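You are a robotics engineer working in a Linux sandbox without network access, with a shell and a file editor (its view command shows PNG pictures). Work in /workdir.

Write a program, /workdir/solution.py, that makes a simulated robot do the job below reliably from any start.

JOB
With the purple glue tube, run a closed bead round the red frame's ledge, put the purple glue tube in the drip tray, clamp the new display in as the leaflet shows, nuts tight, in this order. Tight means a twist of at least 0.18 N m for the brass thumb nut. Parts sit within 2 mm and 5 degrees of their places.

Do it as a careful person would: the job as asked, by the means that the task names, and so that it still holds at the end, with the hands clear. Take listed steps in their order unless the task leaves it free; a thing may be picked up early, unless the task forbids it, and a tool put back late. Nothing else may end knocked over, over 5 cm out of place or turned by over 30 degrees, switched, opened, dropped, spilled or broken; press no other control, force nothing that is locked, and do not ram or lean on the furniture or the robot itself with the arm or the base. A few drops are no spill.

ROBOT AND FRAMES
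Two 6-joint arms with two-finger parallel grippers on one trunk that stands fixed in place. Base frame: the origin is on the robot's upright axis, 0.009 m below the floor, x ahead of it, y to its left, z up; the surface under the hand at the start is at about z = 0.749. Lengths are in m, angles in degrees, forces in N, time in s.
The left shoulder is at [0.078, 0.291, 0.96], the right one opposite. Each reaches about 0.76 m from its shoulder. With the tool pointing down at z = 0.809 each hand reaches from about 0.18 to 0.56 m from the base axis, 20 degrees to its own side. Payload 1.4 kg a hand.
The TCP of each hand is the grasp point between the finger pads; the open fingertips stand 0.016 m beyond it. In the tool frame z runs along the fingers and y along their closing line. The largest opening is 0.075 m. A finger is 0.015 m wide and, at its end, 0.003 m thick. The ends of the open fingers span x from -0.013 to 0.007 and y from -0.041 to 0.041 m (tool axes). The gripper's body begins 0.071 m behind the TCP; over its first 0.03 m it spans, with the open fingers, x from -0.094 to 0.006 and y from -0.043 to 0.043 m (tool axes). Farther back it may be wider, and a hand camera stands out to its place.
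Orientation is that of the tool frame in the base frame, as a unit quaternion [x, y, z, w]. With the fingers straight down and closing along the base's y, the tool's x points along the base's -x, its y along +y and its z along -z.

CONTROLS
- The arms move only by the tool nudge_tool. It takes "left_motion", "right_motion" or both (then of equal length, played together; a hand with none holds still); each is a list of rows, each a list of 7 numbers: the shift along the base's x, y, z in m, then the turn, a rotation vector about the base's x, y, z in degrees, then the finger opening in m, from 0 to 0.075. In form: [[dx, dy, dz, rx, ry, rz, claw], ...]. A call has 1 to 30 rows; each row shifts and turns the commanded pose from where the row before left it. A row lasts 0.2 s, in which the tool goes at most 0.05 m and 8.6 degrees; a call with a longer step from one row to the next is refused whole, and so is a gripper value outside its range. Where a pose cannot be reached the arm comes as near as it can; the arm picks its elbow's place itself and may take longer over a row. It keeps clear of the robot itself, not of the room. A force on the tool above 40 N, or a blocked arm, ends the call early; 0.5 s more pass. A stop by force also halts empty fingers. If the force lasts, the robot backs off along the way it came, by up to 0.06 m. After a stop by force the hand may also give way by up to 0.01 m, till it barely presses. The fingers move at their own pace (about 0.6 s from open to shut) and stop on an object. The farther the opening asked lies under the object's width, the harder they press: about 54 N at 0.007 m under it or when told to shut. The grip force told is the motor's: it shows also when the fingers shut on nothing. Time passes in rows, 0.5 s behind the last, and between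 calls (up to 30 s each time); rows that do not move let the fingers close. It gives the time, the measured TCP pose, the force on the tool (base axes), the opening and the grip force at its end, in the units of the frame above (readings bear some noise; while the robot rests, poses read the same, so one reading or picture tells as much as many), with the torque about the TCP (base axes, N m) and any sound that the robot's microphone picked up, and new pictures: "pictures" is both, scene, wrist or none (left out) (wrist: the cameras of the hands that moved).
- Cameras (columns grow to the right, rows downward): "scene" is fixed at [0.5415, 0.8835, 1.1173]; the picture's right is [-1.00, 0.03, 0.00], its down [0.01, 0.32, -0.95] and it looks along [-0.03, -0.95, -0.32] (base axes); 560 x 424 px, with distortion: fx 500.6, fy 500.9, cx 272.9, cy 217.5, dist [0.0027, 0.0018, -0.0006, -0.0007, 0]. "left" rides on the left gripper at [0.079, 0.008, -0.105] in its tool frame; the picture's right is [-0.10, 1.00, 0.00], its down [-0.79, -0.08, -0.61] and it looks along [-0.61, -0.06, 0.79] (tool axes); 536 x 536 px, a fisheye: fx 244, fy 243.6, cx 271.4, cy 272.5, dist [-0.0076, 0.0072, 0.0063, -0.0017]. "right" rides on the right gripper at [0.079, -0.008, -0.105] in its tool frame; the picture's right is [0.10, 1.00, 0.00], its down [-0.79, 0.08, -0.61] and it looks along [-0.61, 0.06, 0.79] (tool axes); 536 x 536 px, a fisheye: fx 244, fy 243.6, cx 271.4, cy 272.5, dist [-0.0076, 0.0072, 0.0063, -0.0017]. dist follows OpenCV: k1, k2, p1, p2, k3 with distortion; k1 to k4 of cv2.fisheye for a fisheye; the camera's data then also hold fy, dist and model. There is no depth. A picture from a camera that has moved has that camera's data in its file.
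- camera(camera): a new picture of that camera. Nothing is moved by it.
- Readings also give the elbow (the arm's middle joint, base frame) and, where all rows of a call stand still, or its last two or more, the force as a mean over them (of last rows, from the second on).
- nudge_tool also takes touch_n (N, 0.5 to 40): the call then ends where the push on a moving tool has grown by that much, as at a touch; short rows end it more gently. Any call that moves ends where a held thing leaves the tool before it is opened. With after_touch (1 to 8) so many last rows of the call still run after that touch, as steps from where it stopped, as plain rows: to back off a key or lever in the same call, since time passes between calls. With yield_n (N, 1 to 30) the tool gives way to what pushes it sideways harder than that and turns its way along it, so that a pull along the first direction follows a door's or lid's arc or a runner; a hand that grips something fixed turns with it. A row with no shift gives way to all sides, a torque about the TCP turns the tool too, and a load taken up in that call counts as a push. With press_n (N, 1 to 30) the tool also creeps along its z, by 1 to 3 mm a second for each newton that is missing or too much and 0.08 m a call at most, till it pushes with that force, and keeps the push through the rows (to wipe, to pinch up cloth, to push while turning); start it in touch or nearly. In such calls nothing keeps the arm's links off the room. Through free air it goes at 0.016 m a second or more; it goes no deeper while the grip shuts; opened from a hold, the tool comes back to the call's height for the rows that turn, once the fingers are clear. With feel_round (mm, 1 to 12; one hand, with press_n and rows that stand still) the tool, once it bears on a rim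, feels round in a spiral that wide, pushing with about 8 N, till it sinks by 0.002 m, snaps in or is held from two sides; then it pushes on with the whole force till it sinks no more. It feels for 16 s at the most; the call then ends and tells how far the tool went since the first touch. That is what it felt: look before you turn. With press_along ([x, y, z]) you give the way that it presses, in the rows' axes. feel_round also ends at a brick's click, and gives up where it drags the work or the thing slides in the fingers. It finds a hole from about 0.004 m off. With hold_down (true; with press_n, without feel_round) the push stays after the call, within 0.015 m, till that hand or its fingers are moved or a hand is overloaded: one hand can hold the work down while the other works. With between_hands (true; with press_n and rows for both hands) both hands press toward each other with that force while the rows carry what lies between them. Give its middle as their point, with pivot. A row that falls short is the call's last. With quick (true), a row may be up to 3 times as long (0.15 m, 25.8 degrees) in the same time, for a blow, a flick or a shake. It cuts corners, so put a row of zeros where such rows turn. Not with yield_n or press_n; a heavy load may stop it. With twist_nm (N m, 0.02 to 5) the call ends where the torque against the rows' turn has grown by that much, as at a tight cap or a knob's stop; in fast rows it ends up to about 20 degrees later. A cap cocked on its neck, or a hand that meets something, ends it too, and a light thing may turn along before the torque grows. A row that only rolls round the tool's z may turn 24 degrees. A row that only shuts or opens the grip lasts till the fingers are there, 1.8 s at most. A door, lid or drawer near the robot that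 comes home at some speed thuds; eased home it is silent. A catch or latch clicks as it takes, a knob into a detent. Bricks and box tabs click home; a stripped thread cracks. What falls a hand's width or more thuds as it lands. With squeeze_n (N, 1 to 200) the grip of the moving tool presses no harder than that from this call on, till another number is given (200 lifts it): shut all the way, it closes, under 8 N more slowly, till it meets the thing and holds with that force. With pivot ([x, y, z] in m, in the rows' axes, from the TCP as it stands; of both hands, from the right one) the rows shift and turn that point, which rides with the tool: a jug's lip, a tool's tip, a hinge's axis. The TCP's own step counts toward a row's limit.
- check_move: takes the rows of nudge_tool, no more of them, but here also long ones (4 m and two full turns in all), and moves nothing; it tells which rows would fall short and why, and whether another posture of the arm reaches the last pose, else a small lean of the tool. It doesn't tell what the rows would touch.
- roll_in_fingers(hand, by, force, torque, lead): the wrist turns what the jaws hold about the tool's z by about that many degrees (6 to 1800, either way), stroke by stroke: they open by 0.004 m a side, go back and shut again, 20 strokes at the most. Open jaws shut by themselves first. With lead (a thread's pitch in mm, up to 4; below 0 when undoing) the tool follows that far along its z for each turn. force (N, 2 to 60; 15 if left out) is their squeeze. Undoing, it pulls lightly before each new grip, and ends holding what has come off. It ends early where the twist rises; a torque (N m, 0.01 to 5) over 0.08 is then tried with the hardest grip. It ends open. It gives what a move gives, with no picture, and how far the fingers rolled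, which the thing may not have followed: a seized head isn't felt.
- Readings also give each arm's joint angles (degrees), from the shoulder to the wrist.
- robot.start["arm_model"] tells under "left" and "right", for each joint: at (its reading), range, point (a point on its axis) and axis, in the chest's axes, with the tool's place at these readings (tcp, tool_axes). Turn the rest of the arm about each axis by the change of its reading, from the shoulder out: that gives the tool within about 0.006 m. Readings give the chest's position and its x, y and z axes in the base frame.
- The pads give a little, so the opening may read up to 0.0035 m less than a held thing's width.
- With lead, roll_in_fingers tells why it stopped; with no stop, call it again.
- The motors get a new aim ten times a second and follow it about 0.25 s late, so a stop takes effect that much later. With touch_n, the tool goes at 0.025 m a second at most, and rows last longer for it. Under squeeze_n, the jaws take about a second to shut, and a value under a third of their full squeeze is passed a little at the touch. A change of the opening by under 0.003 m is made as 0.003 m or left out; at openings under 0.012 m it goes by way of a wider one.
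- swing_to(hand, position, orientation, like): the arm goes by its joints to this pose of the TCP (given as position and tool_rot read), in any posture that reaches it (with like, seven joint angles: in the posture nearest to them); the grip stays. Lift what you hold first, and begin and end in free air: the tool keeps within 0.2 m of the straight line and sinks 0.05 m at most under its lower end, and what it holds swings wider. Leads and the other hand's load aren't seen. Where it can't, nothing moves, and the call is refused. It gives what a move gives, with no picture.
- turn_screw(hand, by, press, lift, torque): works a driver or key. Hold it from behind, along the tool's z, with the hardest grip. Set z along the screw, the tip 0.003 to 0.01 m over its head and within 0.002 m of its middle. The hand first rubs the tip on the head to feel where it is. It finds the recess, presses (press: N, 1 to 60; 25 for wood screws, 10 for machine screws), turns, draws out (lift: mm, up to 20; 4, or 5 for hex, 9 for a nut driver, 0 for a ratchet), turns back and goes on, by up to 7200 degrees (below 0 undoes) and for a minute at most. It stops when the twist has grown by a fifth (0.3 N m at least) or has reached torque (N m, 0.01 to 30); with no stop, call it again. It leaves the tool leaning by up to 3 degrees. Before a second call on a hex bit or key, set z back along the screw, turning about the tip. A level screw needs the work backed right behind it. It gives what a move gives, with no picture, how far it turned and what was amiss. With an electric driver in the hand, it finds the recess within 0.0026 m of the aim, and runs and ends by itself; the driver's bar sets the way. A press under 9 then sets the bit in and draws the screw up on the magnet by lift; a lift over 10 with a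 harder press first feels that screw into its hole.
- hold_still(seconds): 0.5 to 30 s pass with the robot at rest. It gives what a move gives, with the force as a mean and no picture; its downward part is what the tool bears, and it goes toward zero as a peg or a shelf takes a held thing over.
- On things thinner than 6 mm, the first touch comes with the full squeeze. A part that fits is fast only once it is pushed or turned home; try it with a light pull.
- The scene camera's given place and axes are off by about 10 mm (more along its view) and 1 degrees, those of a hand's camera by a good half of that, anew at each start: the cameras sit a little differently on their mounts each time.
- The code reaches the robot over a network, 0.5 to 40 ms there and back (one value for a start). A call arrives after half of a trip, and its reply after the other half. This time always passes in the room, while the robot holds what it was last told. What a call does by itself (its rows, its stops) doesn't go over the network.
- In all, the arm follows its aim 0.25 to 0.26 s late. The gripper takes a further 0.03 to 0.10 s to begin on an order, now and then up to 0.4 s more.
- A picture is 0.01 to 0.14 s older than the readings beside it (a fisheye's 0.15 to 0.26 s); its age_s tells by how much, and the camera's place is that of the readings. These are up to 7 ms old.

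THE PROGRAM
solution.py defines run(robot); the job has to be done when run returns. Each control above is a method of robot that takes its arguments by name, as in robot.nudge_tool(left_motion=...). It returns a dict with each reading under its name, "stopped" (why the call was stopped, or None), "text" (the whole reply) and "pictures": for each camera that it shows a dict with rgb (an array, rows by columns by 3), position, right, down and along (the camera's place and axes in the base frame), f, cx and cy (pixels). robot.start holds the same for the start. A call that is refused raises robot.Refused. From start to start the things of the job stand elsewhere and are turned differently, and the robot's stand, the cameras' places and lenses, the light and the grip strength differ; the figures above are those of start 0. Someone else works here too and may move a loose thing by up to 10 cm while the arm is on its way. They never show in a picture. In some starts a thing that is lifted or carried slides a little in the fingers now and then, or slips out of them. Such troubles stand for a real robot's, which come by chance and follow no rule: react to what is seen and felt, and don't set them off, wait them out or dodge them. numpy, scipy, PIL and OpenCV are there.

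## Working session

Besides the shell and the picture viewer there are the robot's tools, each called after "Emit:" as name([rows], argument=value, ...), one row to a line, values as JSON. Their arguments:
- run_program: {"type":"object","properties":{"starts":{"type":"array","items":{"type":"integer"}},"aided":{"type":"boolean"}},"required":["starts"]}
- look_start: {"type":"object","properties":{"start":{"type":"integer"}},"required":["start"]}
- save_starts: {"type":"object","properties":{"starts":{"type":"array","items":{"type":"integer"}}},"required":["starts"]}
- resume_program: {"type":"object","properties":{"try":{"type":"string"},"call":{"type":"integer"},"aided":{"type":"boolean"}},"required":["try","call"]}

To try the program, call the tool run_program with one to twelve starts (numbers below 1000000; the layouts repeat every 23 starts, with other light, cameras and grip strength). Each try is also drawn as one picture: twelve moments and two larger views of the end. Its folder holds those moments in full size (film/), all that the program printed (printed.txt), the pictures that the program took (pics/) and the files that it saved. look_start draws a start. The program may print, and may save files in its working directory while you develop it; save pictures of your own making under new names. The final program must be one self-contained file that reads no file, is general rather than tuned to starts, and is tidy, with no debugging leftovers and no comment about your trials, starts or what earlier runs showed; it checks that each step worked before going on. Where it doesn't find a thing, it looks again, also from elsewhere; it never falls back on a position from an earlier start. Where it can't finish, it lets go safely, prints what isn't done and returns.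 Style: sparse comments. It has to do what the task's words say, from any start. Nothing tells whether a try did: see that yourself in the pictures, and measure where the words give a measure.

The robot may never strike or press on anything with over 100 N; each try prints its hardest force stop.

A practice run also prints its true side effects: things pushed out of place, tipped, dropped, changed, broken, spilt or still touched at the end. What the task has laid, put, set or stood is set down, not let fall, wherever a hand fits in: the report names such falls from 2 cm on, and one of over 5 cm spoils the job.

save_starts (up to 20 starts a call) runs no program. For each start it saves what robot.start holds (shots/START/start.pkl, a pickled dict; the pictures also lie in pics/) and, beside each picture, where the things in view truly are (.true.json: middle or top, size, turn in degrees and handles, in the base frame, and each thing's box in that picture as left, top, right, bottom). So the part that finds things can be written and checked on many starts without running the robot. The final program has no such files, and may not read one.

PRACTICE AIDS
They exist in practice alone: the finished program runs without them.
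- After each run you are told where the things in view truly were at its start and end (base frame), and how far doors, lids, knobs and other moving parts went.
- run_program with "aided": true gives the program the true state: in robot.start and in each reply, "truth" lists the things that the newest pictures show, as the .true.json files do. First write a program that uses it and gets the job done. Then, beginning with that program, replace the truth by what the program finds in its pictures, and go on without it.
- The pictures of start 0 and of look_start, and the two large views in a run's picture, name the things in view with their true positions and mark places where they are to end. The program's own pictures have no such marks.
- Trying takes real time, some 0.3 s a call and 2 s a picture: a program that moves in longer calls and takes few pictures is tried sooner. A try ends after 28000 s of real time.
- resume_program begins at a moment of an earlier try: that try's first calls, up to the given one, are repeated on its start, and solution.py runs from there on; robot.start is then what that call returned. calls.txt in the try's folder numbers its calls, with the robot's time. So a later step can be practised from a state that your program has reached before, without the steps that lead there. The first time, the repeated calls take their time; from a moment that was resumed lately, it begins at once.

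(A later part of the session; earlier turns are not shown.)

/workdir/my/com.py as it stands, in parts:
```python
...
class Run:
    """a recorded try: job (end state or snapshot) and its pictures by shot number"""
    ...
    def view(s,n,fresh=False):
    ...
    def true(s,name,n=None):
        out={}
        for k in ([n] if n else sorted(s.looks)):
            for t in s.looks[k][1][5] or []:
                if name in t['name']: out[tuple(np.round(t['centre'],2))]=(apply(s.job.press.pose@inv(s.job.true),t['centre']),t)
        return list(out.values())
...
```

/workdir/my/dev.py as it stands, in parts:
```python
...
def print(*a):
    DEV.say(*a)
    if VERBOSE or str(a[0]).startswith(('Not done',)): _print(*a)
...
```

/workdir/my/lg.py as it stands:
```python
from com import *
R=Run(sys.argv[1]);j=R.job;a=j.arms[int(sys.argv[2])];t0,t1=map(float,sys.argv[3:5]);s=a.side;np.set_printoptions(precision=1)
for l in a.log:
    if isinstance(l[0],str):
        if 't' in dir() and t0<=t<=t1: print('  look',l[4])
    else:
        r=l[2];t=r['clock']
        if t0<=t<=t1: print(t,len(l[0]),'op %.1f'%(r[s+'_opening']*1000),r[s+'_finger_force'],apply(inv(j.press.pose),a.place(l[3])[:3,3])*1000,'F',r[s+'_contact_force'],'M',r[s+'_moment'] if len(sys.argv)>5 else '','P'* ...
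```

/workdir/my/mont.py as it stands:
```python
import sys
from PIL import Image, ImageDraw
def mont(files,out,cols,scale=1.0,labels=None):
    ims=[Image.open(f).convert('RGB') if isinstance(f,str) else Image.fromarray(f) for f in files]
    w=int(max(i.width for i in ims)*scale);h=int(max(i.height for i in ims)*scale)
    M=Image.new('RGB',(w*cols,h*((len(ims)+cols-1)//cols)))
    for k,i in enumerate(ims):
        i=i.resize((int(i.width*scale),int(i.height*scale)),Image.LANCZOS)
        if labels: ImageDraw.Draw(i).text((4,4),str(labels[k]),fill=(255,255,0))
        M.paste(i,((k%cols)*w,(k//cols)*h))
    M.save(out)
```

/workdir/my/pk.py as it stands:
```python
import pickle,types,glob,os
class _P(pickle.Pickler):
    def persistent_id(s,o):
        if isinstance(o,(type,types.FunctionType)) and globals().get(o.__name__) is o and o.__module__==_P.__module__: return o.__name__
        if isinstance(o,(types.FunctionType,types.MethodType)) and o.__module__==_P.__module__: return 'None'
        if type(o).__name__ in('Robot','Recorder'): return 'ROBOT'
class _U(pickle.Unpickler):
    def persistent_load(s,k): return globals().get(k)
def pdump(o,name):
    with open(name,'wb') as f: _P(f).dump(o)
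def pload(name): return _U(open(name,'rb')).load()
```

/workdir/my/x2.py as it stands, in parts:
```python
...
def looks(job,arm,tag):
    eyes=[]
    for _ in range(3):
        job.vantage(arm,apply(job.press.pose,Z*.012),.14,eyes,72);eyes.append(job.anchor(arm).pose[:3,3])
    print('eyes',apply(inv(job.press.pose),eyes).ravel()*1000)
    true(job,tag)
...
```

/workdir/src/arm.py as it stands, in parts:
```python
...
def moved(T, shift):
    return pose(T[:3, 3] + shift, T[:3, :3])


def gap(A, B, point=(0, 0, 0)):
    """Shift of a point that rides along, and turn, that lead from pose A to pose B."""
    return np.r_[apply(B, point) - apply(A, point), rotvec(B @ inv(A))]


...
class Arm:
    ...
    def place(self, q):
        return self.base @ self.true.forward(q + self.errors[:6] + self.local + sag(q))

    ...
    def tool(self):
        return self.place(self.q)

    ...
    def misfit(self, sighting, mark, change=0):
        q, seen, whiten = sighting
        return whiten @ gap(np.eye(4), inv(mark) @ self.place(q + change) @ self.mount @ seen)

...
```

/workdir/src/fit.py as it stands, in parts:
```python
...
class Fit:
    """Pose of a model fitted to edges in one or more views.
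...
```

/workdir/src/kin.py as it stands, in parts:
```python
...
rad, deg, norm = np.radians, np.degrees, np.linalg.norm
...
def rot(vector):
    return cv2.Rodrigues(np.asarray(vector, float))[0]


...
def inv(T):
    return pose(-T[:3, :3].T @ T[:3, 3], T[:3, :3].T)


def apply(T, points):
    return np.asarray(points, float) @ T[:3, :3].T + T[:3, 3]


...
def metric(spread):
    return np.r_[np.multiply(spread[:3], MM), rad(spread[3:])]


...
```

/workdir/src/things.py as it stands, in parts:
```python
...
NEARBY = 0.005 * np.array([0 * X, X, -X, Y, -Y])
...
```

View /workdir/my/m0.png

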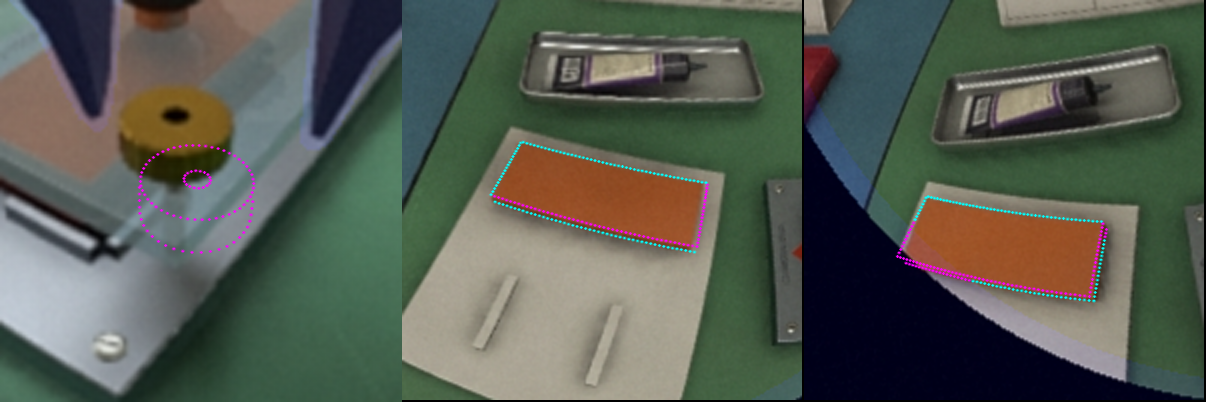

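```bash
cd /workdir/my; cat > t1.py <<'E'
from com import *
np.set_printoptions(precision=1)
R=Run('042_start13');j=R.job;a=j.arms[1]
print((a.errors-a.USUAL)/a.DOUBT,deg(a.local));loc=a.local;a.local=loc*0
for s in a.sightings: print(deg(s[0]).round(),a.misfit(s,j.press.pose))
for n in (151,152):
  v=R.view(n,True);print(deg(v.q),gap(R.view(n).pose,v.pose)/metric(np.ones(6)))
  F=sorted((Fit([v],j.marks,moved(j.press.pose,s*k),(10,10,10,3,3,3),(16,10,6,3,2),j.press.pose) for s in NEARBY for k in (1,3)),key=counted)[::-1]
  for f in F[:4]: print(f.count,round(f.support,2),gap(j.press.pose,f.pose)/metric(np.ones(6)))
E
python t1.py | sed 's/  */ /g'; python lg.py 042_start13 1 1240 1262; cat ../src/grip.py | tail -32
```

```text
[ 1.4 1.8 -0.1 -1. -0.3 0.5 0.2 -0.9 0.4 0.4 -0.5 -0.3] [ 0. 0. 0. 0. -0. 0.]
[ 40. 36. -36. 65. 1. 0.] [ 2. -2.3 0.1 -0.8 0.4 -1. ]
[54. 11. -3. 77. 0. -1.] [ 0.5 -0.4 0.8 -0. -0.5 0.5]
[ 43. 36. -25. 50. -1. 2.] [ 0.3 -1.2 -0. -0.3 0.3 -0.8]
[ 14. 28. -9. 35. 32. -34.] [-4.9 3. -0.3 -1.7 -1. 1.3]
[ 37. 42. -36. 62. 22. -40.] [ 2.5 -2.1 -1.1 0.6 0.6 -0.5]
[ 4. 49. -20. 79. 30. 59.] [ 1.4 -1.1 -0.2 0.3 0.8 -0.8]
[ 10. 23. 13. 22. 35. -40.] [-1.8 -1.1 -0.4 -0.1 -0.3 1.1]
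[ 65. 30. -9. 64. -47. 80.] [-2.4 1.5 -1.4 -0.4 -0. -1.2]
[ 46. 50. -22. 64. 1. -71.] [0.5 1.1 2.3 1. 1.3 0.1]
[ 33. 55. -31. 49. 3. -8.] [-1.9 1.5 1.1 -0.3 -0.4 1.4]
[ 30.4 71.4 -64.3 82.5 20.9 -82.7] [ 0. 0. 0.1 0. -0. 0. ]
482 0.69 [-12.6 8.6 6.8 0.2 -0.7 1.4]
482 0.69 [-12.6 8.6 6.8 0.2 -0.7 1.4]
269 0.36 [-1.6 1.8 11.6 -1.6 0.4 1.9]
252 0.34 [-0.7 0.4 12.9 -1.9 -0.3 1.9]
[ 30.8 73.8 -67.3 83.1 20.8 -82.6] [ 0. 0. 0.1 0. -0. 0. ]
410 0.61 [-13.8 8.7 7.4 -0. -0.6 1.5]
220 0.31 [-2.1 -0.7 10.1 0.5 -0.2 -5.9]
190 0.26 [ 8.1 -7.8 14.6 -1.1 -1.5 -5.9]
187 0.26 [ 4.7 -1.3 14.6 -2.3 -2.7 -2.1]
1241.6 7 op 38.8 0.1 [ 45.4 -69.6  71.5] F [-1.8, -0.8, -1.2] M  
  look 150
1253.0 14 op 41.8 0.1 [ 52.7 -68.7  76.5] F [-5.7, -2.4, 0.3] M  
  look 151
1255.3 3 op 55.8 0.1 [ 54.6 -67.5  80.4] F [-3.4, -1.2, -0.1] M  
1257.6 9 op 55.8 0.1 [ 41.  -79.3 116.7] F [4.3, 1.4, -0.3] M  
1259.3 5 op 42.1 0.0 [ 53.3 -65.   68. ] F [-2.8, -1.8, 0.0] M  
  look 152
1261.7 3 op 56.2 0.0 [ 51.4 -66.4  61.3] F [-0.4, -0.5, -0.9] M  
        root = RACK_ROOT if s == rack else PLAIN_ROOT
        for line, out in ((FINGER_BACK, Y), (root, Y), (FINGER_PAD, -Y)):
            parts.append(strand((line + Y * opening / 2) * [1, s, 1], s * out, LIGHT))
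        parts.append(strand(MOTOR * [1, s, 1], s * Y, LIGHT))
    return np.concatenate(parts)


def box(xs, ys, zs):
    return np.array([[x, y, z] for x in xs for y in ys for z in zs], float)


def gripper_solids(opening):
    solids = [box((-0.085, 0.004), (-0.042, 0.042), (-0.072, -0.088)),
              box((-0.07, -0.012), (-0.04, 0.04), (-0.085, -0.098)),
              np.r_[circle(0.03, -0.09, (-0.044, 0), 8), circle(0.03, -0.22, (-0.044, 0), 8)]]
    tip = np.r_[FINGER_BACK[:3], FINGER_PAD[:2], [[0.006, 0, 0.016], [0.006, 0, -0.013]]]
    root = np.r_[FINGER_BACK[2:], FINGER_PAD[1:], box((-0.085, 0.006), (0.003, 0.025), (-0.055, -0.07))]
    for s in (1, -1):
        solids += [(part + Y * opening / 2) * [1, s, 1] for part in (tip, root)]
    return solids + [box((0, 0.007), (-0.04, 0.04), (-0.065, -0.075))]


def find_mount(view, side, tool, opening):
    """The hand camera's true pose in the tool frame, from the outline of the fingers."""
    told = inv(tool) @ view.pose
    edges = gripper_edges(side, opening)
    edges["at"] -= told[:3, 3]
    view.pose = pose(axes=told[:3, :3])
    shifts = [np.zeros(3), *(0.008 * np.eye(3)), *(-0.008 * np.eye(3))]
    best = max((Fit([view], edges, pose(shift), (5, 5, 6, 0.4, 0.4, 0.4), (16, 8, 4, 2), np.eye(4)) for shift in shifts),
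               key=lambda fit: fit.count)
    return pose(told[:3, 3]) @ inv(best.pose) @ view.pose
```

```bash
cd /workdir/my; cat > t1.py <<'E'
from com import *
import re,glob,os
np.set_printoptions(precision=1)
for d in sorted(glob.glob('/workdir/runs/04[12]*')):
    R=Run(os.path.basename(d));out=[];N=0
    for n,(a,l) in sorted(R.looks.items()):
        if len(l)>7:
            N+=1;g=gap(l[3],l[7]);Rz=rot(-Z*l[1][0]);g=np.r_[Rz@g[:3],Rz@g[3:]]/metric(np.ones(6))
            if norm(g[:3])>5.5: out.append(f'\n   {n} {a.side} q{deg(l[1]).round().astype(int)} {g}')
    print(d[-11:],N,*out[:5])
E
python t1.py | sed 's/  */ /g'
```

```text
/041_start0 99
041_start17 148 
 156 right q[ 24 70 -56 70 21 -86] [ 1.3 -3.8 4.6 -0.5 -0.7 -0.4] 
 172 right q[ 44 52 -22 38 -3 13] [ 1. -5.8 2.4 1.3 0.2 0.3]
041_start18 68
041_start22 36
/041_start4 8
/041_start8 231 
 52 left q[-27 64 -46 77 -2 92] [ 3. 1. -4.8 0.4 0.1 0. ] 
 123 left q[-14 68 -55 76 28 -69] [ 5.5 2. -7.3 0.1 -0.4 0. ] 
 153 left q[ -26 59 -33 73 7 -110] [ 2.6 4.3 -3.3 0.5 -0.1 0.4] 
 198 left q[-29 67 -51 57 34 -51] [ 3.9 3.2 -8.8 1.4 -0.5 -0.3] 
 271 left q[-14 68 -52 73 27 -69] [ 5.7 0.9 -7.8 0.5 -0.9 1. ]
/042_start0 209 
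 114 left q[-20 73 -68 84 19 -91] [-3.8 0.9 -5.7 -0.1 1.4 0.2] 
 230 left q[-20 74 -71 84 19 -91] [-2.9 3.6 -4.2 -0.4 1.5 0.5] 
 246 left q[-20 73 -68 83 19 -91] [-3. 2.9 -3.7 -0.3 1.4 0.3]
042_start12 149
042_start13 112
042_start14 173
042_start17 144 
 143 right q[ 24 69 -61 77 22 -87] [-5.3 0.3 -4. -0.3 1.3 -0.2] 
 174 right q[ 24 71 -62 77 22 -87] [-3.8 -1. -5.3 0.2 1.3 -0.3] 
 178 right q[ 24 71 -62 77 22 -87] [-4.4 -1.6 -5.2 0.2 1.4 -0.5] 
 182 right q[ 24 71 -61 76 22 -87] [-3.6 -1.1 -4.9 0.1 1.2 -0.2] 
 186 right q[ 24 72 -63 77 22 -87] [-4. -1.3 -5.8 0.1 1.4 -0.2]
042_start18 143
042_start19 100
/042_start8 27 
 50 left q[-27 63 -46 77 -2 91] [ 3.2 1.6 -5.3 0.2 -0.1 0.1]
```

```bash
cd /workdir/my; cat > t1.py <<'E'
from com import *
np.set_printoptions(precision=1)
for name,ns in (('042_start0',(115,250)),('042_start17',(144,)),('042_start18',(184,202))):
  R=Run(name);j=R.job
  for n in ns:
    a,L=R.looks[n];i=[k for k,l in enumerate(a.log) if l is L][0];C=R.view(n).tool@inv(a.place(L[1]));s=a.side
    c=min((t[0] for t in R.true('nut',n)),key=lambda p:norm(p-R.view(n).tool[:3,3]));print(name,n,deg(L[1]).round());rows=[]
    for l in a.log[i+1:]:
        if isinstance(l[0],str): break
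        T=C@a.place(l[3]);r=l[2];rows.append((len(l[0]),round(r[s+'_opening']*1000,1),r[s+'_finger_force'],apply(inv(T),c)*1000,'P'*(len(l)>4)))
        if r[s+'_opening']<.0215 or (l[1]==0 and len(rows)>1 and rows[-2][1]<30 and r[s+'_opening']>.0272): break
    for r in rows[-5:] if len(rows)>12 else rows[:8]: print('  ',*r)
E
python t1.py | sed 's/  */ /g'
```

```text
042_start0 115 [-20. 70. -59. 76. 20. -91.]
 2 41.9 0.1 [ 1.5 -0.3 13.4] 
 25 41.9 0.1 [ 6. 1.9 17.6] 
 4 41.9 0.0 [ 0.4 -0.4 11.1] P
 4 41.9 0.0 [ 1.3 0.4 13.3] P
 4 14.8 0.1 [ 3.9 3.5 20.5] 
042_start0 250 [-20. 70. -64. 81. 19. -91.]
 7 41.9 0.1 [ 1.9 -0.8 11.8] 
 4 41.9 0.0 [ 2.1 1.4 17. ] P
 4 41.9 0.0 [ 3.2 4.6 19.8] P
 4 41.9 0.0 [ 4.2 4.4 19.8] P
 4 41.9 0.1 [ 3.4 5.7 21.4] P
 4 0.0 41.7 [ 3.8 4.4 24.4] 
042_start17 144 [ 24. 72. -58. 72. 22. -87.]
 4 42.2 0.0 [-2.6 -1.5 8.9] P
 4 42.2 0.0 [-1.8 -1.8 10.5] P
 4 42.2 0.1 [-0.8 -1.7 13.4] P
 4 42.2 0.1 [ 4.4 8.1 25.2] P
 4 24.8 0.1 [ 8.1 14.4 33.5] 
 5 0.0 18.8 [ 3.4 2.8 21. ] 
042_start18 184 [-39. 70. -57. 68. 41. -73.]
 4 42.2 0.1 [ 4.6 -3.9 13. ] 
 4 42.2 0.0 [ 8.2 -0.5 14.8] P
 4 42.2 0.1 [ 9.5 1.5 15.8] P
 4 42.2 0.1 [10.2 -0.3 16.8] P
 4 42.2 0.1 [10.5 -0.1 17.5] P
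 4 0.0 40.2 [15.4 1.4 17.9] 
042_start18 202 [ 23. 67. -54. 84. 12. -106.]
 7 41.6 0.0 [ 2. -3.1 9.6] 
 4 41.8 0.0 [ 1.5 -3.7 10.9] P
 4 41.8 0.0 [ 2.7 -1.7 16.3] P
 4 41.8 0.1 [ 1.1 7.1 26.7] P
 4 41.8 0.1 [ 0.7 9.4 26.1] P
 4 0.0 36.4 [ 0.6 6.9 26.2] 
```

```bash
cd /workdir && wc -l src/*.py my/dev.py my/pk.py && cat src/job.py
```

```text
   345 src/arm.py
    74 src/cam.py
   147 src/fit.py
    49 src/grip.py
   167 src/hands.py
   349 src/job.py
   111 src/kin.py
   171 src/look.py
    54 src/parts.py
   191 src/plan.py
    29 src/press.py
   125 src/scan.py
   258 src/things.py
    32 src/tube.py
    59 my/dev.py
    11 my/pk.py
  2172 total


# ------------------------------------------------------------------ the job

BEAD, LEDGE = (loop(rounded(0.0322, 0.0743, LEDGE_Z, 0.0055), LIGHT, spacing=spacing) for spacing in (0.0049, 0.001))


class Job(Handler):
    NOZZLE_GAP = 0.0019
    STRIDE = 7.5
    PITCH = 0.001
    # The twist beyond the wrist's own drag, for a weak and for a strong grip.
    TIGHT = 0.24, 0.28

    def __init__(self, robot):
        super().__init__(robot)
        self.pressure = 25
        self.dry = list(range(len(BEAD)))

    def over_ledge(self, station, yaw, height):
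        """The tube's pose at a station of the bead, leaning away from the studs."""
        at = BEAD["at"][station]
        return self.press.pose @ self.frame @ pose(at + Z * height, rot(-Y * at[0] * 3.2) @ rot(Z * yaw))

    def gluing_yaw(self, arm, grasp):
        return min(((max(self.cost(arm, self.over_ledge(k, yaw, 0) @ grasp, 0.02, self.tube) for k in range(0, len(BEAD), 11)), yaw)
                    for yaw in rad(np.arange(0, 360, 20))), key=first)

    def take_tube(self):
        arm = self.pick(self.tube, lambda arm, grasp: self.gluing_yaw(arm, grasp)[0] + 40 * norm(self.tray.centre - arm.chain.foot))
        self.tube.sheathed = False
        return arm

    def run_bead(self):
        tube, arm = self.tube, self.take_tube()
        yaw = self.gluing_yaw(arm, inv(tube.hold))[1]
        self.travel(arm, self.over_ledge(0, yaw, 0.055) @ inv(tube.hold))
        lap = [arm.reach(self.over_ledge(k, yaw, 0) @ inv(tube.hold)) for k in range(0, len(BEAD), 7)]
        self.watch(arm, apply(self.press.pose, Z * 0.02), 0.22, 45, lap)
        self.measure(arm)
        for height in (0.04, 0.008):
            arm.glide(self.over_ledge(0, yaw, height) @ inv(tube.hold))
        for _ in range(4):
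            while self.dry:
                self.dose(arm, self.dry[0], yaw)
                self.dry.pop(0)
            self.dry = self.gaps(arm, yaw)
            if not self.dry:
                return self.rise(arm, 0.04)
            self.pressure += 3
        raise Setback("the bead of glue does not close")

    def skim(self, arm, station, yaw):
        """Carry the nozzle along above the ledge."""
        here = norm(apply(self.press.pose @ self.frame, BEAD["at"]) - self.tube.pose[:3, 3], axis=1).argmin()
        self.close_in(arm, self.over_ledge(here, yaw, 0), 0.014)
        way = np.linspace(here, here + wrap(station - here, len(BEAD)), 12).round().astype(int) % len(BEAD)
        for stations in (way[:1], dict.fromkeys(way)):
            arm.trace([arm.reach(self.over_ledge(k, yaw, 0.01) @ inv(self.tube.hold)) for k in stations], speed=0.3)

    def dose(self, arm, station, yaw):
        goal = functools.partial(self.over_ledge, station, yaw, self.NOZZLE_GAP)
        if norm(gap(self.tube.pose, goal())[:3] * [1, 1, 3]) > 0.009:
            self.skim(arm, station, yaw)
            self.measure(arm)
        self.align(arm, goal, (*(1.8 - 0.9 * abs(self.press.pose[:2, :3] @ BEAD["out"][station])), 0.8, 2, 2, 4))
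        arm.grip(0, 2, squeeze_n=self.pressure)
        DEV.say("dose", station, arm.reply[arm.side + "_finger_force"], arm.opening)  #DEV
        arm.grip(0, 1, squeeze_n=self.tube.squeeze)

    def gaps(self, arm, yaw):
        """The stations near which the pale ledge still shows instead of black glue."""
        nearness, paleness = np.zeros(len(LEDGE)), np.ones(len(LEDGE))
        for station in range(0, len(BEAD), 11):
            self.skim(arm, station, yaw)
            view = self.unloaded(self.measure(arm)[1]).without(self.press.pose, STUDS[:, None] + PIN)
            points = apply(self.press.pose @ self.frame, LEDGE["at"] - np.multiply.outer([0.5, 2.6, 3.2, 3.8], LEDGE["out"]) * MM)
            uv = view.pixel(points)
            light = view.sample(view.rgb, uv) @ LIGHT
            floor = ndimage.median_filter(light[1:].max(0), 31, mode="wrap")
            near = ndimage.minimum_filter(view.sees(uv).all(0), 17, mode="wrap") * sharpness(view, points[0])
            paleness = np.where(near > nearness, ndimage.uniform_filter(light[0], 3, mode="wrap") / (floor + 1), paleness)
            nearness = np.maximum(near, nearness)
        print("paleness", np.percentile(paleness, [10, 50, 90, 99, 100]) * 100, paleness.argmax(), "near", np.percentile(nearness, [0, 10, 50])); np.save("pale", [paleness, nearness])  #DEV
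        return np.flatnonzero((cdist(BEAD["at"], LEDGE["at"][paleness > 0.62]) < 0.003).any(1)).tolist()

    def lying_in_tray(self, arm):
        tube, options = self.tube, []
        body = np.concatenate(TUBE_SOLIDS)
        for heading, pitch, roll in itertools.product((-98, -90, -82, 82, 90, 98), (6, 14, 22), range(0, 360, 15)):
            axes = rot(Z * rad(heading)) @ rot(X * rad(90 - pitch)) @ rot(Z * rad(roll))
            points = body @ axes.T
            lying = pose(-(points.min(0) + points.max(0)) / 2 * [1, 1, 0] + Z * (0.006 - points[:, 2].min()), axes)
            fall = apply(lying, Z * 0.076)[2] - 0.015
            edgewise = math.asin(axes[2, 0])
            for x in (-0.012, 0, 0.012):
                T = moved(lying, (x, -0.011 * edgewise * np.sign(axes[1, 0]), 0))
                tool = self.tray.pose @ T @ inv(tube.hold)
                if tool[2, 2] < 0 and arm.solve(moved(tool, Z * 0.04)) is not None:
                    cost = self.cost(arm, tool, 0.035, tube) + (fall / 0.012) ** 4 + 60 * abs(x) + (edgewise / 1.1) ** 6 + abs(abs(heading) - 90) / 10
                    options.append((cost, T))
        cost, T = min(options, key=first, default=(np.inf, None))
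        if cost == np.inf:
            raise Setback("the drip tray is out of reach")
        print(f"tray cost {cost:.1f}", T[:3, 3] / MM, deg(arm.solve(self.tray.pose @ T @ inv(tube.hold))).round())  #DEV
        return T

    def tube_in_tray(self):
        tube, tray = self.tube, self.tray
        views = self.glances(tube.hand, tray.centre, 0.08, 2)
        for some in (views, views[:1], views[1:]):
            for T in purple_patches(some, around(tray.centre, 0.13) + Z * (tray.pose[2, 3] + 0.021)):
                DEV.say("patch", (inv(tray.pose) @ T)[[0, 1, 1], [3, 3, 1]] * [1000, 1000, 57])  #DEV
                if (abs((inv(tray.pose) @ T)[[0, 1, 1], [3, 3, 1]]) < [0.038, 0.024, 0.35]).all():
                    tube.pose = T @ pose((0, 0.076, -0.006), rot(X * np.pi / 2))
                    return True
        tube.lost = True
        return False

    def lay_tube(self):
        tube, tray = self.tube, self.tray
        if tray.lost:
            self.search(tray)
        if not tube.in_hand and self.tube_in_tray():
            return
        arm = self.pick(tube, lambda arm, grasp: 40 * norm(tray.centre - arm.chain.foot))
        self.park(self.other(arm))
        lying = self.lying_in_tray(arm)
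        self.travel(arm, moved(tray.pose @ lying, Z * 0.04) @ inv(tube.hold))
        self.refit(tray, [self.unloaded(self.look(arm))], (5, 5, 1.5, 0.3, 0.3, 3))
        arm.glide(moved(tray.pose @ lying, Z * 0.005) @ inv(tube.hold), 0.03)
        arm.settle(tray.pose @ lying @ inv(tube.hold), within=(3, 3, 1.5, 2, 2, 2), tries=5)
        self.release(arm, 0.04, 0.045)
        if not self.tube_in_tray():
            raise Setback("the glue tube is not lying in the drip tray")

    def in_frame(self, height):
        return self.press.pose @ self.frame @ pose(Z * height)

    def seat_display(self):
        display = self.display
        if display.lost:
            self.search(display)
        if any(arm.load for arm in self.arms) or not display.near(self.in_frame(0.005), (5, 5, 4, 4, 6, 3)):
            self.fitted = []
            arm, _ = self.bring(display, self.in_frame(0.01))
            tips = apply(inv(display.hold), hand_points(0.07))[:, 2].min()
            self.align(arm, lambda: self.in_frame(0.009 - min(tips, 0)), (0.45, 0.5, 0.8, 0.6, 1, 0.3))
            self.release(arm)
        self.fitted, arm = [display], display.hand
        self.park(self.other(arm))
        for _ in range(4):
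            hidden = self.hidden_rim(arm)
            if len(hidden) < 4:
                return
            self.rub(arm, -self.press.pose[:3, :3] @ unit(hidden["out"].mean(0)))
        raise Setback("the display does not lie flush in the frame")

    def hidden_rim(self, arm):
        """Where the display rides up on the frame, it hides the red rim from a camera across from it."""
        views, amounts, across, shown = [], [], [], apply(self.press.pose, rounded(0.045, 0.09, 0.007))
        for side in unit(np.array([[0.42, 0.15, 1], [-0.48, 0.05, 1]])) @ self.press.pose[:3, :3].T:
            self.vantage(arm, apply(self.press.pose, Z * 0.013), shown, 0.14, lambda back: 20 * norm(back - side) ** 2)
            views.append(self.anchor(arm).without(self.press.pose, STUDS[:, None] + PIN))
        self.follow_frame(views)
        self.display.pose = self.in_frame(0.005)
        self.refit(self.display, views, (4, 4, 1, 0.3, 0.3, 2))
        points = apply(self.in_frame(0), RIM["at"] + np.multiply.outer(np.arange(-3.5, 3.6, 0.25), RIM["out"]) * MM)
        for view in views:
            colour = view.sample(view.rgb, view.pixel(points))
            amounts.append(np.maximum(colour[..., 0] - 1.25 * colour[..., 1:].max(2), 0).sum(0))
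            sight = RIM["at"] - apply(inv(self.press.pose), view.pose[:3, 3])
            slope = (sight * RIM["out"]).sum(1) / -sight[:, 2]
            across.append(view.sees(view.pixel(points)).all(0) & (slope > 0.2) & (slope < 0.9))
        amounts, across = np.array(amounts), np.array(across)
        hidden = across & (amounts < 0.12 * np.percentile(amounts[across], 80))
        print("rim", across.any(0).sum(), np.percentile(amounts[across], [0, 3, 10, 50, 80]), np.flatnonzero(hidden.any(0)), apply(inv(self.press.pose), [v.pose[:3, 3] for v in views]).ravel() / MM)  #DEV
        return RIM[hidden.any(0)]

    def rub(self, arm, way):
        """Slide the display a little with the fingertips."""
        touch = self.in_frame(0.01) @ inv(self.display.hold)
        arm.claw = 0
        self.travel(arm, moved(touch, Z * 0.012))
        self.anchor(arm)
        arm.glide(moved(touch, -Z * 0.006), 0.02, free=False)
        arm.trace([arm.reach(moved(touch, 0.005 * way - Z * 0.006))], free=False, rest=3)
        self.rise(arm, 0.03)
        arm.claw = OPEN

    def lay_pad(self):
        place = between(self.press.pose, self.press.pose @ self.frame, 0.5)
        arm, goal = self.bring(self.pad, moved(place, Z * 0.0095))
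        self.align(arm, lambda: goal, (0.5, 0.5, 0.8, 0.8, 1.2, 0.7))
        self.release(arm)
        self.check(self.pad, moved(goal, -Z * 0.002), (1.1, 1.1, 2, 3, 4, 2))
        self.fitted.append(self.pad)

    def fit_plate(self):
        plate = self.plate
        arm, goal = self.bring(plate, moved(self.press.pose, Z * 0.038))
        self.align(arm, lambda: goal, (0.45, 0.45, 1, 0.7, 0.7, 0.3))
        for depth in (0.009, 0.016, 0.0225, 0.023, 0.0235, 0.024):
            arm.ease(moved(goal, -Z * depth) @ inv(plate.hold), plate.hold[:3, 3], (0.45, 0.45, 1, 0.8, 0.8, 0.35), 0.003, False)
            self.measure(arm)
            if apply(inv(self.press.pose) @ plate.pose, STUDS * [1, 1, 0])[:, 2].max() < 0.0175:
                break
        if not plate.near(moved(goal, -Z * 0.022), (3, 3, 5, 4, 4, 2)):
            self.rise(arm, 0.03)
            raise Setback("the press plate caught on the studs")
        self.release(arm)
        self.check(plate, moved(goal, -Z * 0.0225), (2.2, 2.2, 1.9, 1.2, 1.5, 2))
        self.fitted.append(plate)

    def start_nut(self, k):
        top = self.press.pose @ pose(STUDS[k])
        nut = min((nut for nut in self.nuts if nut.stud is None),
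                  key=lambda nut: (nut.home is None, nut.lost or norm(nut.centre - top[:3, 3])))
        arm, goal = self.bring(nut, moved(top, Z * 0.002))
        self.align(arm, lambda: goal, (0.5, 0.5, 0.8, 1.5, 1.5, 5))
        arm.ease(moved(goal, -Z * 0.007) @ inv(nut.hold), nut.hold[:3, 3], (0.5, 0.5, 0.8, 1.5, 1.5, 5), 0.0025, False)
        self.measure(arm)
        print("nut at", gap(top, nut.pose)[:3] / MM)  #DEV
        if not nut.near(moved(goal, -Z * 0.008), (2.5, 2.5, 4, 15, 15, 360)):
            self.rise(arm, 0.02)
            raise Setback("the thumb nut missed its stud")
        self.release(arm, 0.025)
        self.check(nut, moved(goal, -Z * 0.008), (3, 3, 4, 15, 15, 360))
        nut.stud = k

    def stroke_poses(self, nut):
        """The arm and the longest clockwise sweep of tool poses round a nut."""
        options = []
        for arm, tilt in itertools.product(self.arms, (0, 10, 20, 30, 40)):
            sweep = [pinch(arm.bearing(nut.centre) + turn, rad(tilt), 0.005) for turn in rad(np.arange(112, -113, -self.STRIDE))]
            costs = np.array([self.cost(arm, moved(T, nut.pose[:3, 3]), nut.gape, nut) for T in sweep])
            runs, _ = ndimage.label((costs < 4) & [arm.solve(moved(T, nut.pose[:3, 3] + Z * 0.02)) is not None for T in sweep])
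            options += [(run.start - run.stop + tilt / 5 + 4 * costs[run].mean(), arm, sweep[run]) for run, in ndimage.find_objects(runs)
                        if run.stop - run.start > 6]
        if not options:
            raise Setback("no hand can turn the thumb nut")
        _, arm, sweep = min(options, key=first)
        hasattr(nut, "said") or print("strokes", arm.side, len(sweep), deg(math.acos(-sweep[0][2, 2])).round()); nut.said = 1  #DEV
        return arm, sweep

    def gauge(self, arm, nut):
        """How far a nut has gone down its stud."""
        view, stud = self.anchor(arm), apply(self.press.pose, STUDS[nut.stud])
        fit = max((nut.match([view], pose(stud - Z * depth), (0.4, 0.4, 3, 0.1, 0.1, 0.01)) for depth in (0.006, 0.009, 0.012)),
                  key=counted)
        DEV.tell(self, "gauge", nut, fit)  #DEV
        if not fit.good:
            raise Setback("the thumb nut does not show on its stud")
        nut.pose = pose([*stud[:2], fit.pose[2, 3]])
        return stud[2] - nut.pose[2, 3]

    def straddle(self, nut):
        arm, sweep = self.stroke_poses(nut)
        self.park(self.other(arm))
        arm.claw = nut.gape
        self.travel(arm, moved(sweep[0], nut.pose[:3, 3] + Z * 0.02))
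        self.gauge(arm, nut)
        arm.glide(moved(sweep[0], nut.pose[:3, 3]), 0.03)
        return arm, sweep

    def seize(self, arm, nut, sweep, squeeze):
        """Grip a nut at the start of a sweep; gives the postures that turn it."""
        path = [arm.reach(moved(T, nut.pose[:3, 3])) for T in sweep]
        arm.settle(arm.place(path[0]), within=(2, 2, 1.5, 3, 3, 5), tries=4)
        arm.clasp(squeeze, nut.width + 0.001)
        if not nut.fills(arm.opening):
            raise Setback("the fingers missed the thumb nut")
        return path[1:]

    def run_down(self, k):
        """Turn a nut down till it is just clear of the plate, which one nut alone would lever up."""
        nut = next(nut for nut in self.nuts if nut.stud == k)
        arm, sweep = self.straddle(nut)
        lead = (len(sweep) - 1) * self.STRIDE / 360 * self.PITCH
        least = min(self.gauge(arm, nut) + nut.thread / 2, 0.008)
        while nut.thread > lead / 2:
            path = self.seize(arm, nut, sweep, 15)
            arm.trace(path[:3], free=False, rest=2)
            nut.drags += (arm.twist(nut.centre),)
            arm.trace(path[3:], free=False, rest=2)
            print(f"  stroke {nut.stud} {nut.drags[-1] * 100:.0f} {arm.twist(nut.centre) * 100:.0f}")  #DEV
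            arm.grip(nut.gape, 2)
            nut.pose, nut.thread = moved(nut.pose, -Z * lead), nut.thread - lead
            arm.trace([arm.reach(moved(T, nut.pose[:3, 3])) for T in sweep[-2::-1]], rest=1)
        if self.gauge(arm, nut) < least:
            nut.thread = 2 * self.PITCH
            raise Setback("the thumb nut does not run down its stud")
        self.rise(arm, 0.03)
        self.fitted.append(nut)

    def wrench(self, nut):
        """Turn a nut till it is tight, for one sweep at most; tells whether it hardly gave."""
        arm, sweep = self.straddle(nut)
        twists = [0]
        for q in self.seize(arm, nut, sweep, 50):
            arm.trace([q], free=False, rest=2)
            twists.append(arm.twist(nut.centre) - np.clip(np.median(nut.drags), 0.04, 0.15))
            if twists[-1] > np.clip(0.006 * arm.reply[arm.side + "_finger_force"], *self.TIGHT):
                break
        print(f"  stroke {nut.stud}", " ".join(f"{t * 100:.0f}" for t in twists[1:]), "F%.0f" % arm.reply[arm.side + "_finger_force"])  #DEV
        arm.grip(nut.gape, 2)
        self.rise(arm, 0.03)
        return len(twists) <= min(5, len(sweep) - 1)

    def tighten(self):
        """Go round the nuts crosswise till none of them gives any more."""
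        firm = 0
        for nut in sorted(self.nuts, key=lambda nut: nut.stud) * 12:
            try:
                firm = firm + 1 if self.wrench(nut) else 0
            except Setback as why:
                self.recover(why)
                firm = min(firm, 1)
            if firm > len(self.nuts):
                return
        raise Setback("the thumb nuts do not come tight")

    def steps(self):
        yield "finding the things", self.take_stock
        yield "the bead of glue", self.run_bead
        yield "the glue tube into the drip tray", self.lay_tube
        yield "the display into the frame", self.seat_display
        yield "the rubber pad onto the display", self.lay_pad
        yield "the press plate over the studs", self.fit_plate
        for k in range(len(STUDS)):
            yield f"thumb nut {k + 1} onto its stud", functools.partial(self.start_nut, k)
            yield f"thumb nut {k + 1} down to the plate", functools.partial(self.run_down, k)
        yield "the thumb nuts tight", self.tighten

    def recover(self, why):
        print(f"Setback: {why}.")
        for arm in self.arms:
            with contextlib.suppress(Setback):
                if not arm.load and arm.tool[2, 3] < self.table + 0.12:
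                    self.release(arm, 0.04)

    def attempt(self, step):
        for _ in range(DEV.tries):
            try:
                step()
                return True
            except Setback as why:
                self.recover(why)
        return False
```

```bash
cd /workdir && cat src/hands.py
```

```text
# ------------------------------------------------------- picking and placing

class Handler(Lookout):
    """Takes things up and sets them down."""

    def holds(self, thing, now=True):
        """The ways in which a thing is or can be held, cheapest first."""
        if now and thing.in_hand:
            return [(0, thing.hand, inv(thing.hold))]
        options = [(effort + 0.6 * self.cost(arm, thing.pose @ grasp, thing.gape), arm, grasp)
                   for arm, (effort, grasp) in itertools.product(self.arms, thing.grasps())]
        return [(cost, arm, grasp) for cost, arm, grasp in sorted(options, key=first)
                if cost < np.inf and arm.solve(thing.approach(grasp, 0.035)) is not None]

    def choose(self, holds, use):
        """The best of the holds with its whole cost, given the cost of using the thing so."""
        best = np.inf, None, None
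        for cost, arm, grasp in holds:
            if cost < best[0]:
                best = min(best, (cost + use(arm, grasp), arm, grasp), key=first)
        return best

    def pick(self, thing, use):
        """Get a thing in hand in a way that serves its use, setting it down in between where it takes that."""
        if thing.lost:
            self.search(thing)
        cost, arm, grasp = self.choose(self.holds(thing), use)
        if not arm and thing.rigid:
            self.shunt(thing, use)
            cost, arm, grasp = self.choose(self.holds(thing), use)
        if not arm:
            raise Setback(f"no hand can get at the {thing.name}")
        print(f"choose {thing.name} {arm.side} cost {cost:.1f} q", arm.load is None and deg(arm.solve(thing.pose @ grasp)).round())  #DEV
        self.take(thing, arm, grasp)
        return arm

    def take(self, thing, arm, grasp):
        if arm.load is thing:
            return
        arm.claw = OPEN
        self.park(self.other(arm))
        views = self.glances(arm, thing.centre, max(0.04, thing.size), 1, [apply(thing.approach(grasp, 0.035), arm.mount[:3, 3])])
        self.refit(thing, views, (4, 4, 1, 1, 1, thing.spread[5]))
        self.travel(arm, thing.approach(grasp, 0.035))
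        self.refit(thing, [view := self.look(arm)], thing.nearby * np.array([3, 3, 1, 1, 1, 3]))
        if thing.size < 0.03:
            self.refit(thing, [*views, view], thing.nearby * np.array(thing.spread))
        arm.claw = thing.gape
        arm.glide(thing.approach(grasp, 0.014))
        arm.settle(thing.approach(grasp, 0.012), within=(1.5, 1.5, 2, 2, 2, 2))
        self.refit(thing, [self.look(arm)], thing.nearby * np.array([2, 2, 0.3, 0.5, 0.5, 1]))
        arm.ease(thing.pose @ grasp, within=(1.2, 1.2, 0.8, 1.2, 1.2, 1.5))
        hold = thing.held(arm.tool)
        arm.clasp(8)
        arm.grip(0, 2, squeeze_n=thing.squeeze)
        print(f"gripped {thing.name} {arm.opening:.4f}", arm.reply[arm.side + "_finger_force"])  #DEV
        if not thing.fills(arm.opening):
            raise Setback(f"the fingers missed the {thing.name}")
        if thing.home is None:
            thing.home = thing.pose
        thing.hold, thing.hand, thing.seen, arm.load = hold, arm, [], thing
        arm.friction.forget(0.5)
        self.rise(arm, thing.lift, 0.025)

    def resting_places(self, thing):
        """Poses on free ground where a thing may be put for a while, the handiest first."""
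        free = self.ground.free((thing.pose if thing.home is None else thing.home)[:3, 3] if thing is self.plate else None)
        spots = Ground.GRID[::4, ::4][free[::4, ::4] > 0.03] + Z * (self.table + 0.002)
        rim = studded(thing.solids, 0.012)
        for spot in sorted(spots, key=lambda spot: norm(spot - self.press.centre + X * 0.12)):
            for place in (moved(way, spot) for way in thing.stances()):
                points = apply(place, rim)
                if free[self.ground.cells(points)].min() > 0.01 and self.room(points, thing) > 0.015:
                    yield place

    def shunt(self, thing, use):
        """Set a thing down where it can be taken up in a better way."""
        was, holds, plans, known = thing.pose, self.holds(thing)[:40], [], {}
        for place in itertools.islice(self.resting_places(thing), 60):
            cost, arm, grasp = self.choose(holds, lambda arm, grasp: self.turned(arm, thing, place, grasp, known)[0])
            if arm and len(plans) < 6:
                thing.pose = place
                cost += self.choose(self.holds(thing, False), use)[0]
                thing.pose = was
                if cost < np.inf:
                    plans.append((cost, arm, grasp, place))
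        if plans:
            _, arm, grasp, place = min(plans, key=first)
            print("shunt", len(plans), arm.side, place[:3, 2:].T.ravel() * 100)  #DEV
            self.take(thing, arm, grasp)
            self.set_down(arm, self.turned(arm, thing, place, inv(thing.hold), {})[1])

    def turned(self, arm, thing, goal, grasp, known):
        """The cheapest of the ways round that a thing can go into its place, with its cost."""
        options = []
        for turn in rad(thing.turns):
            T = goal @ pose(axes=rot(Z * turn))
            key = arm, *np.round(T @ grasp, 3).ravel()
            if key not in known:
                known[key] = self.cost(arm, T @ grasp, min(thing.width + 0.012, OPEN), thing)
                if arm.solve(moved(T @ grasp, Z * 0.02)) is None:
                    known[key] = np.inf
            options.append((known[key], T))
        return min(options, key=first)

    def bring(self, thing, goal):
        """Carry a thing to just above goal, watched by the other hand."""
        known = {}
        arm = self.pick(thing, lambda arm, grasp: self.turned(arm, thing, goal, grasp, known)[0])
        cost, goal = self.turned(arm, thing, goal, inv(thing.hold), {})
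        print(f"bring cost {cost:.1f}", cost < np.inf and deg(arm.solve(goal @ inv(thing.hold))).round())  #DEV
        if cost == np.inf:
            raise Setback(f"the {thing.name} cannot reach its place as it is held")
        self.travel(arm, moved(goal, Z * 0.016) @ inv(thing.hold))
        self.watch(arm, goal[:3, 3], 0.2, 35)
        self.measure(arm)
        self.close_in(arm, goal, 0.016)
        arm.glide(moved(goal, Z * 0.005) @ inv(thing.hold), 0.02)
        self.measure(arm)
        return arm, goal

    def close_in(self, arm, goal, height):
        """Lift a held thing that has strayed back to above its goal."""
        for _ in range(3):
            if norm(gap(arm.load.pose, goal)[:2]) > 0.009:
                self.rise(arm, 0.015)
                self.travel(arm, moved(goal, Z * height) @ inv(arm.load.hold))
                self.measure(arm)

    def align(self, arm, goal, within):
        """Steer the held thing to goal(), till the cameras agree that it is there."""
        thing = arm.load
        for slack in (1.2, 1.2, 1.3, 1.5, 1.8, 2.2):
            self.close_in(arm, goal(), 0.012)
            arm.settle(goal() @ inv(thing.hold), thing.hold[:3, 3], within, 16)
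            self.measure(arm)
            miss = arm.miss(goal() @ inv(thing.hold), thing.hold[:3, 3], within)
            DEV.say("align", miss)  #DEV
            if norm(miss.reshape(2, 3), axis=1).max() < slack:
                return
        raise Setback(f"the {thing.name} does not come to rest over its place")

    def release(self, arm, height=0.035, back=0.0):
        arm.load = None
        arm.grip(min(OPEN, arm.opening + 0.014), 3)
        arm.friction.forget(0.5)
        if back:
            arm.glide(arm.tool @ pose(-Z * back), 0.03, free=False)
        self.rise(arm, height)

    def check(self, thing, goal, within):
        """See that a thing that was let go lies in its place."""
        thing.pose = goal
        views = [self.anchor(arm) for arm in self.arms]
        self.refit(thing, views, (3, 3, 3, 2, 2, thing.spread[5]))
        print(f"check {thing.name}", gap(np.eye(4), inv(goal) @ thing.pose) / metric(np.ones(6)))  #DEV
        if not thing.near(goal, within):
            raise Setback(f"the {thing.name} does not sit right")

    def set_down(self, arm, place):
        thing = arm.load
        self.travel(arm, moved(place, Z * 0.02) @ inv(thing.hold))
        arm.glide(moved(place, Z * 0.004) @ inv(thing.hold), 0.02)
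        arm.settle(place @ inv(thing.hold), within=(3, 3, 1.2, 3, 3, 3), tries=4, free=False)
        self.release(arm)
```

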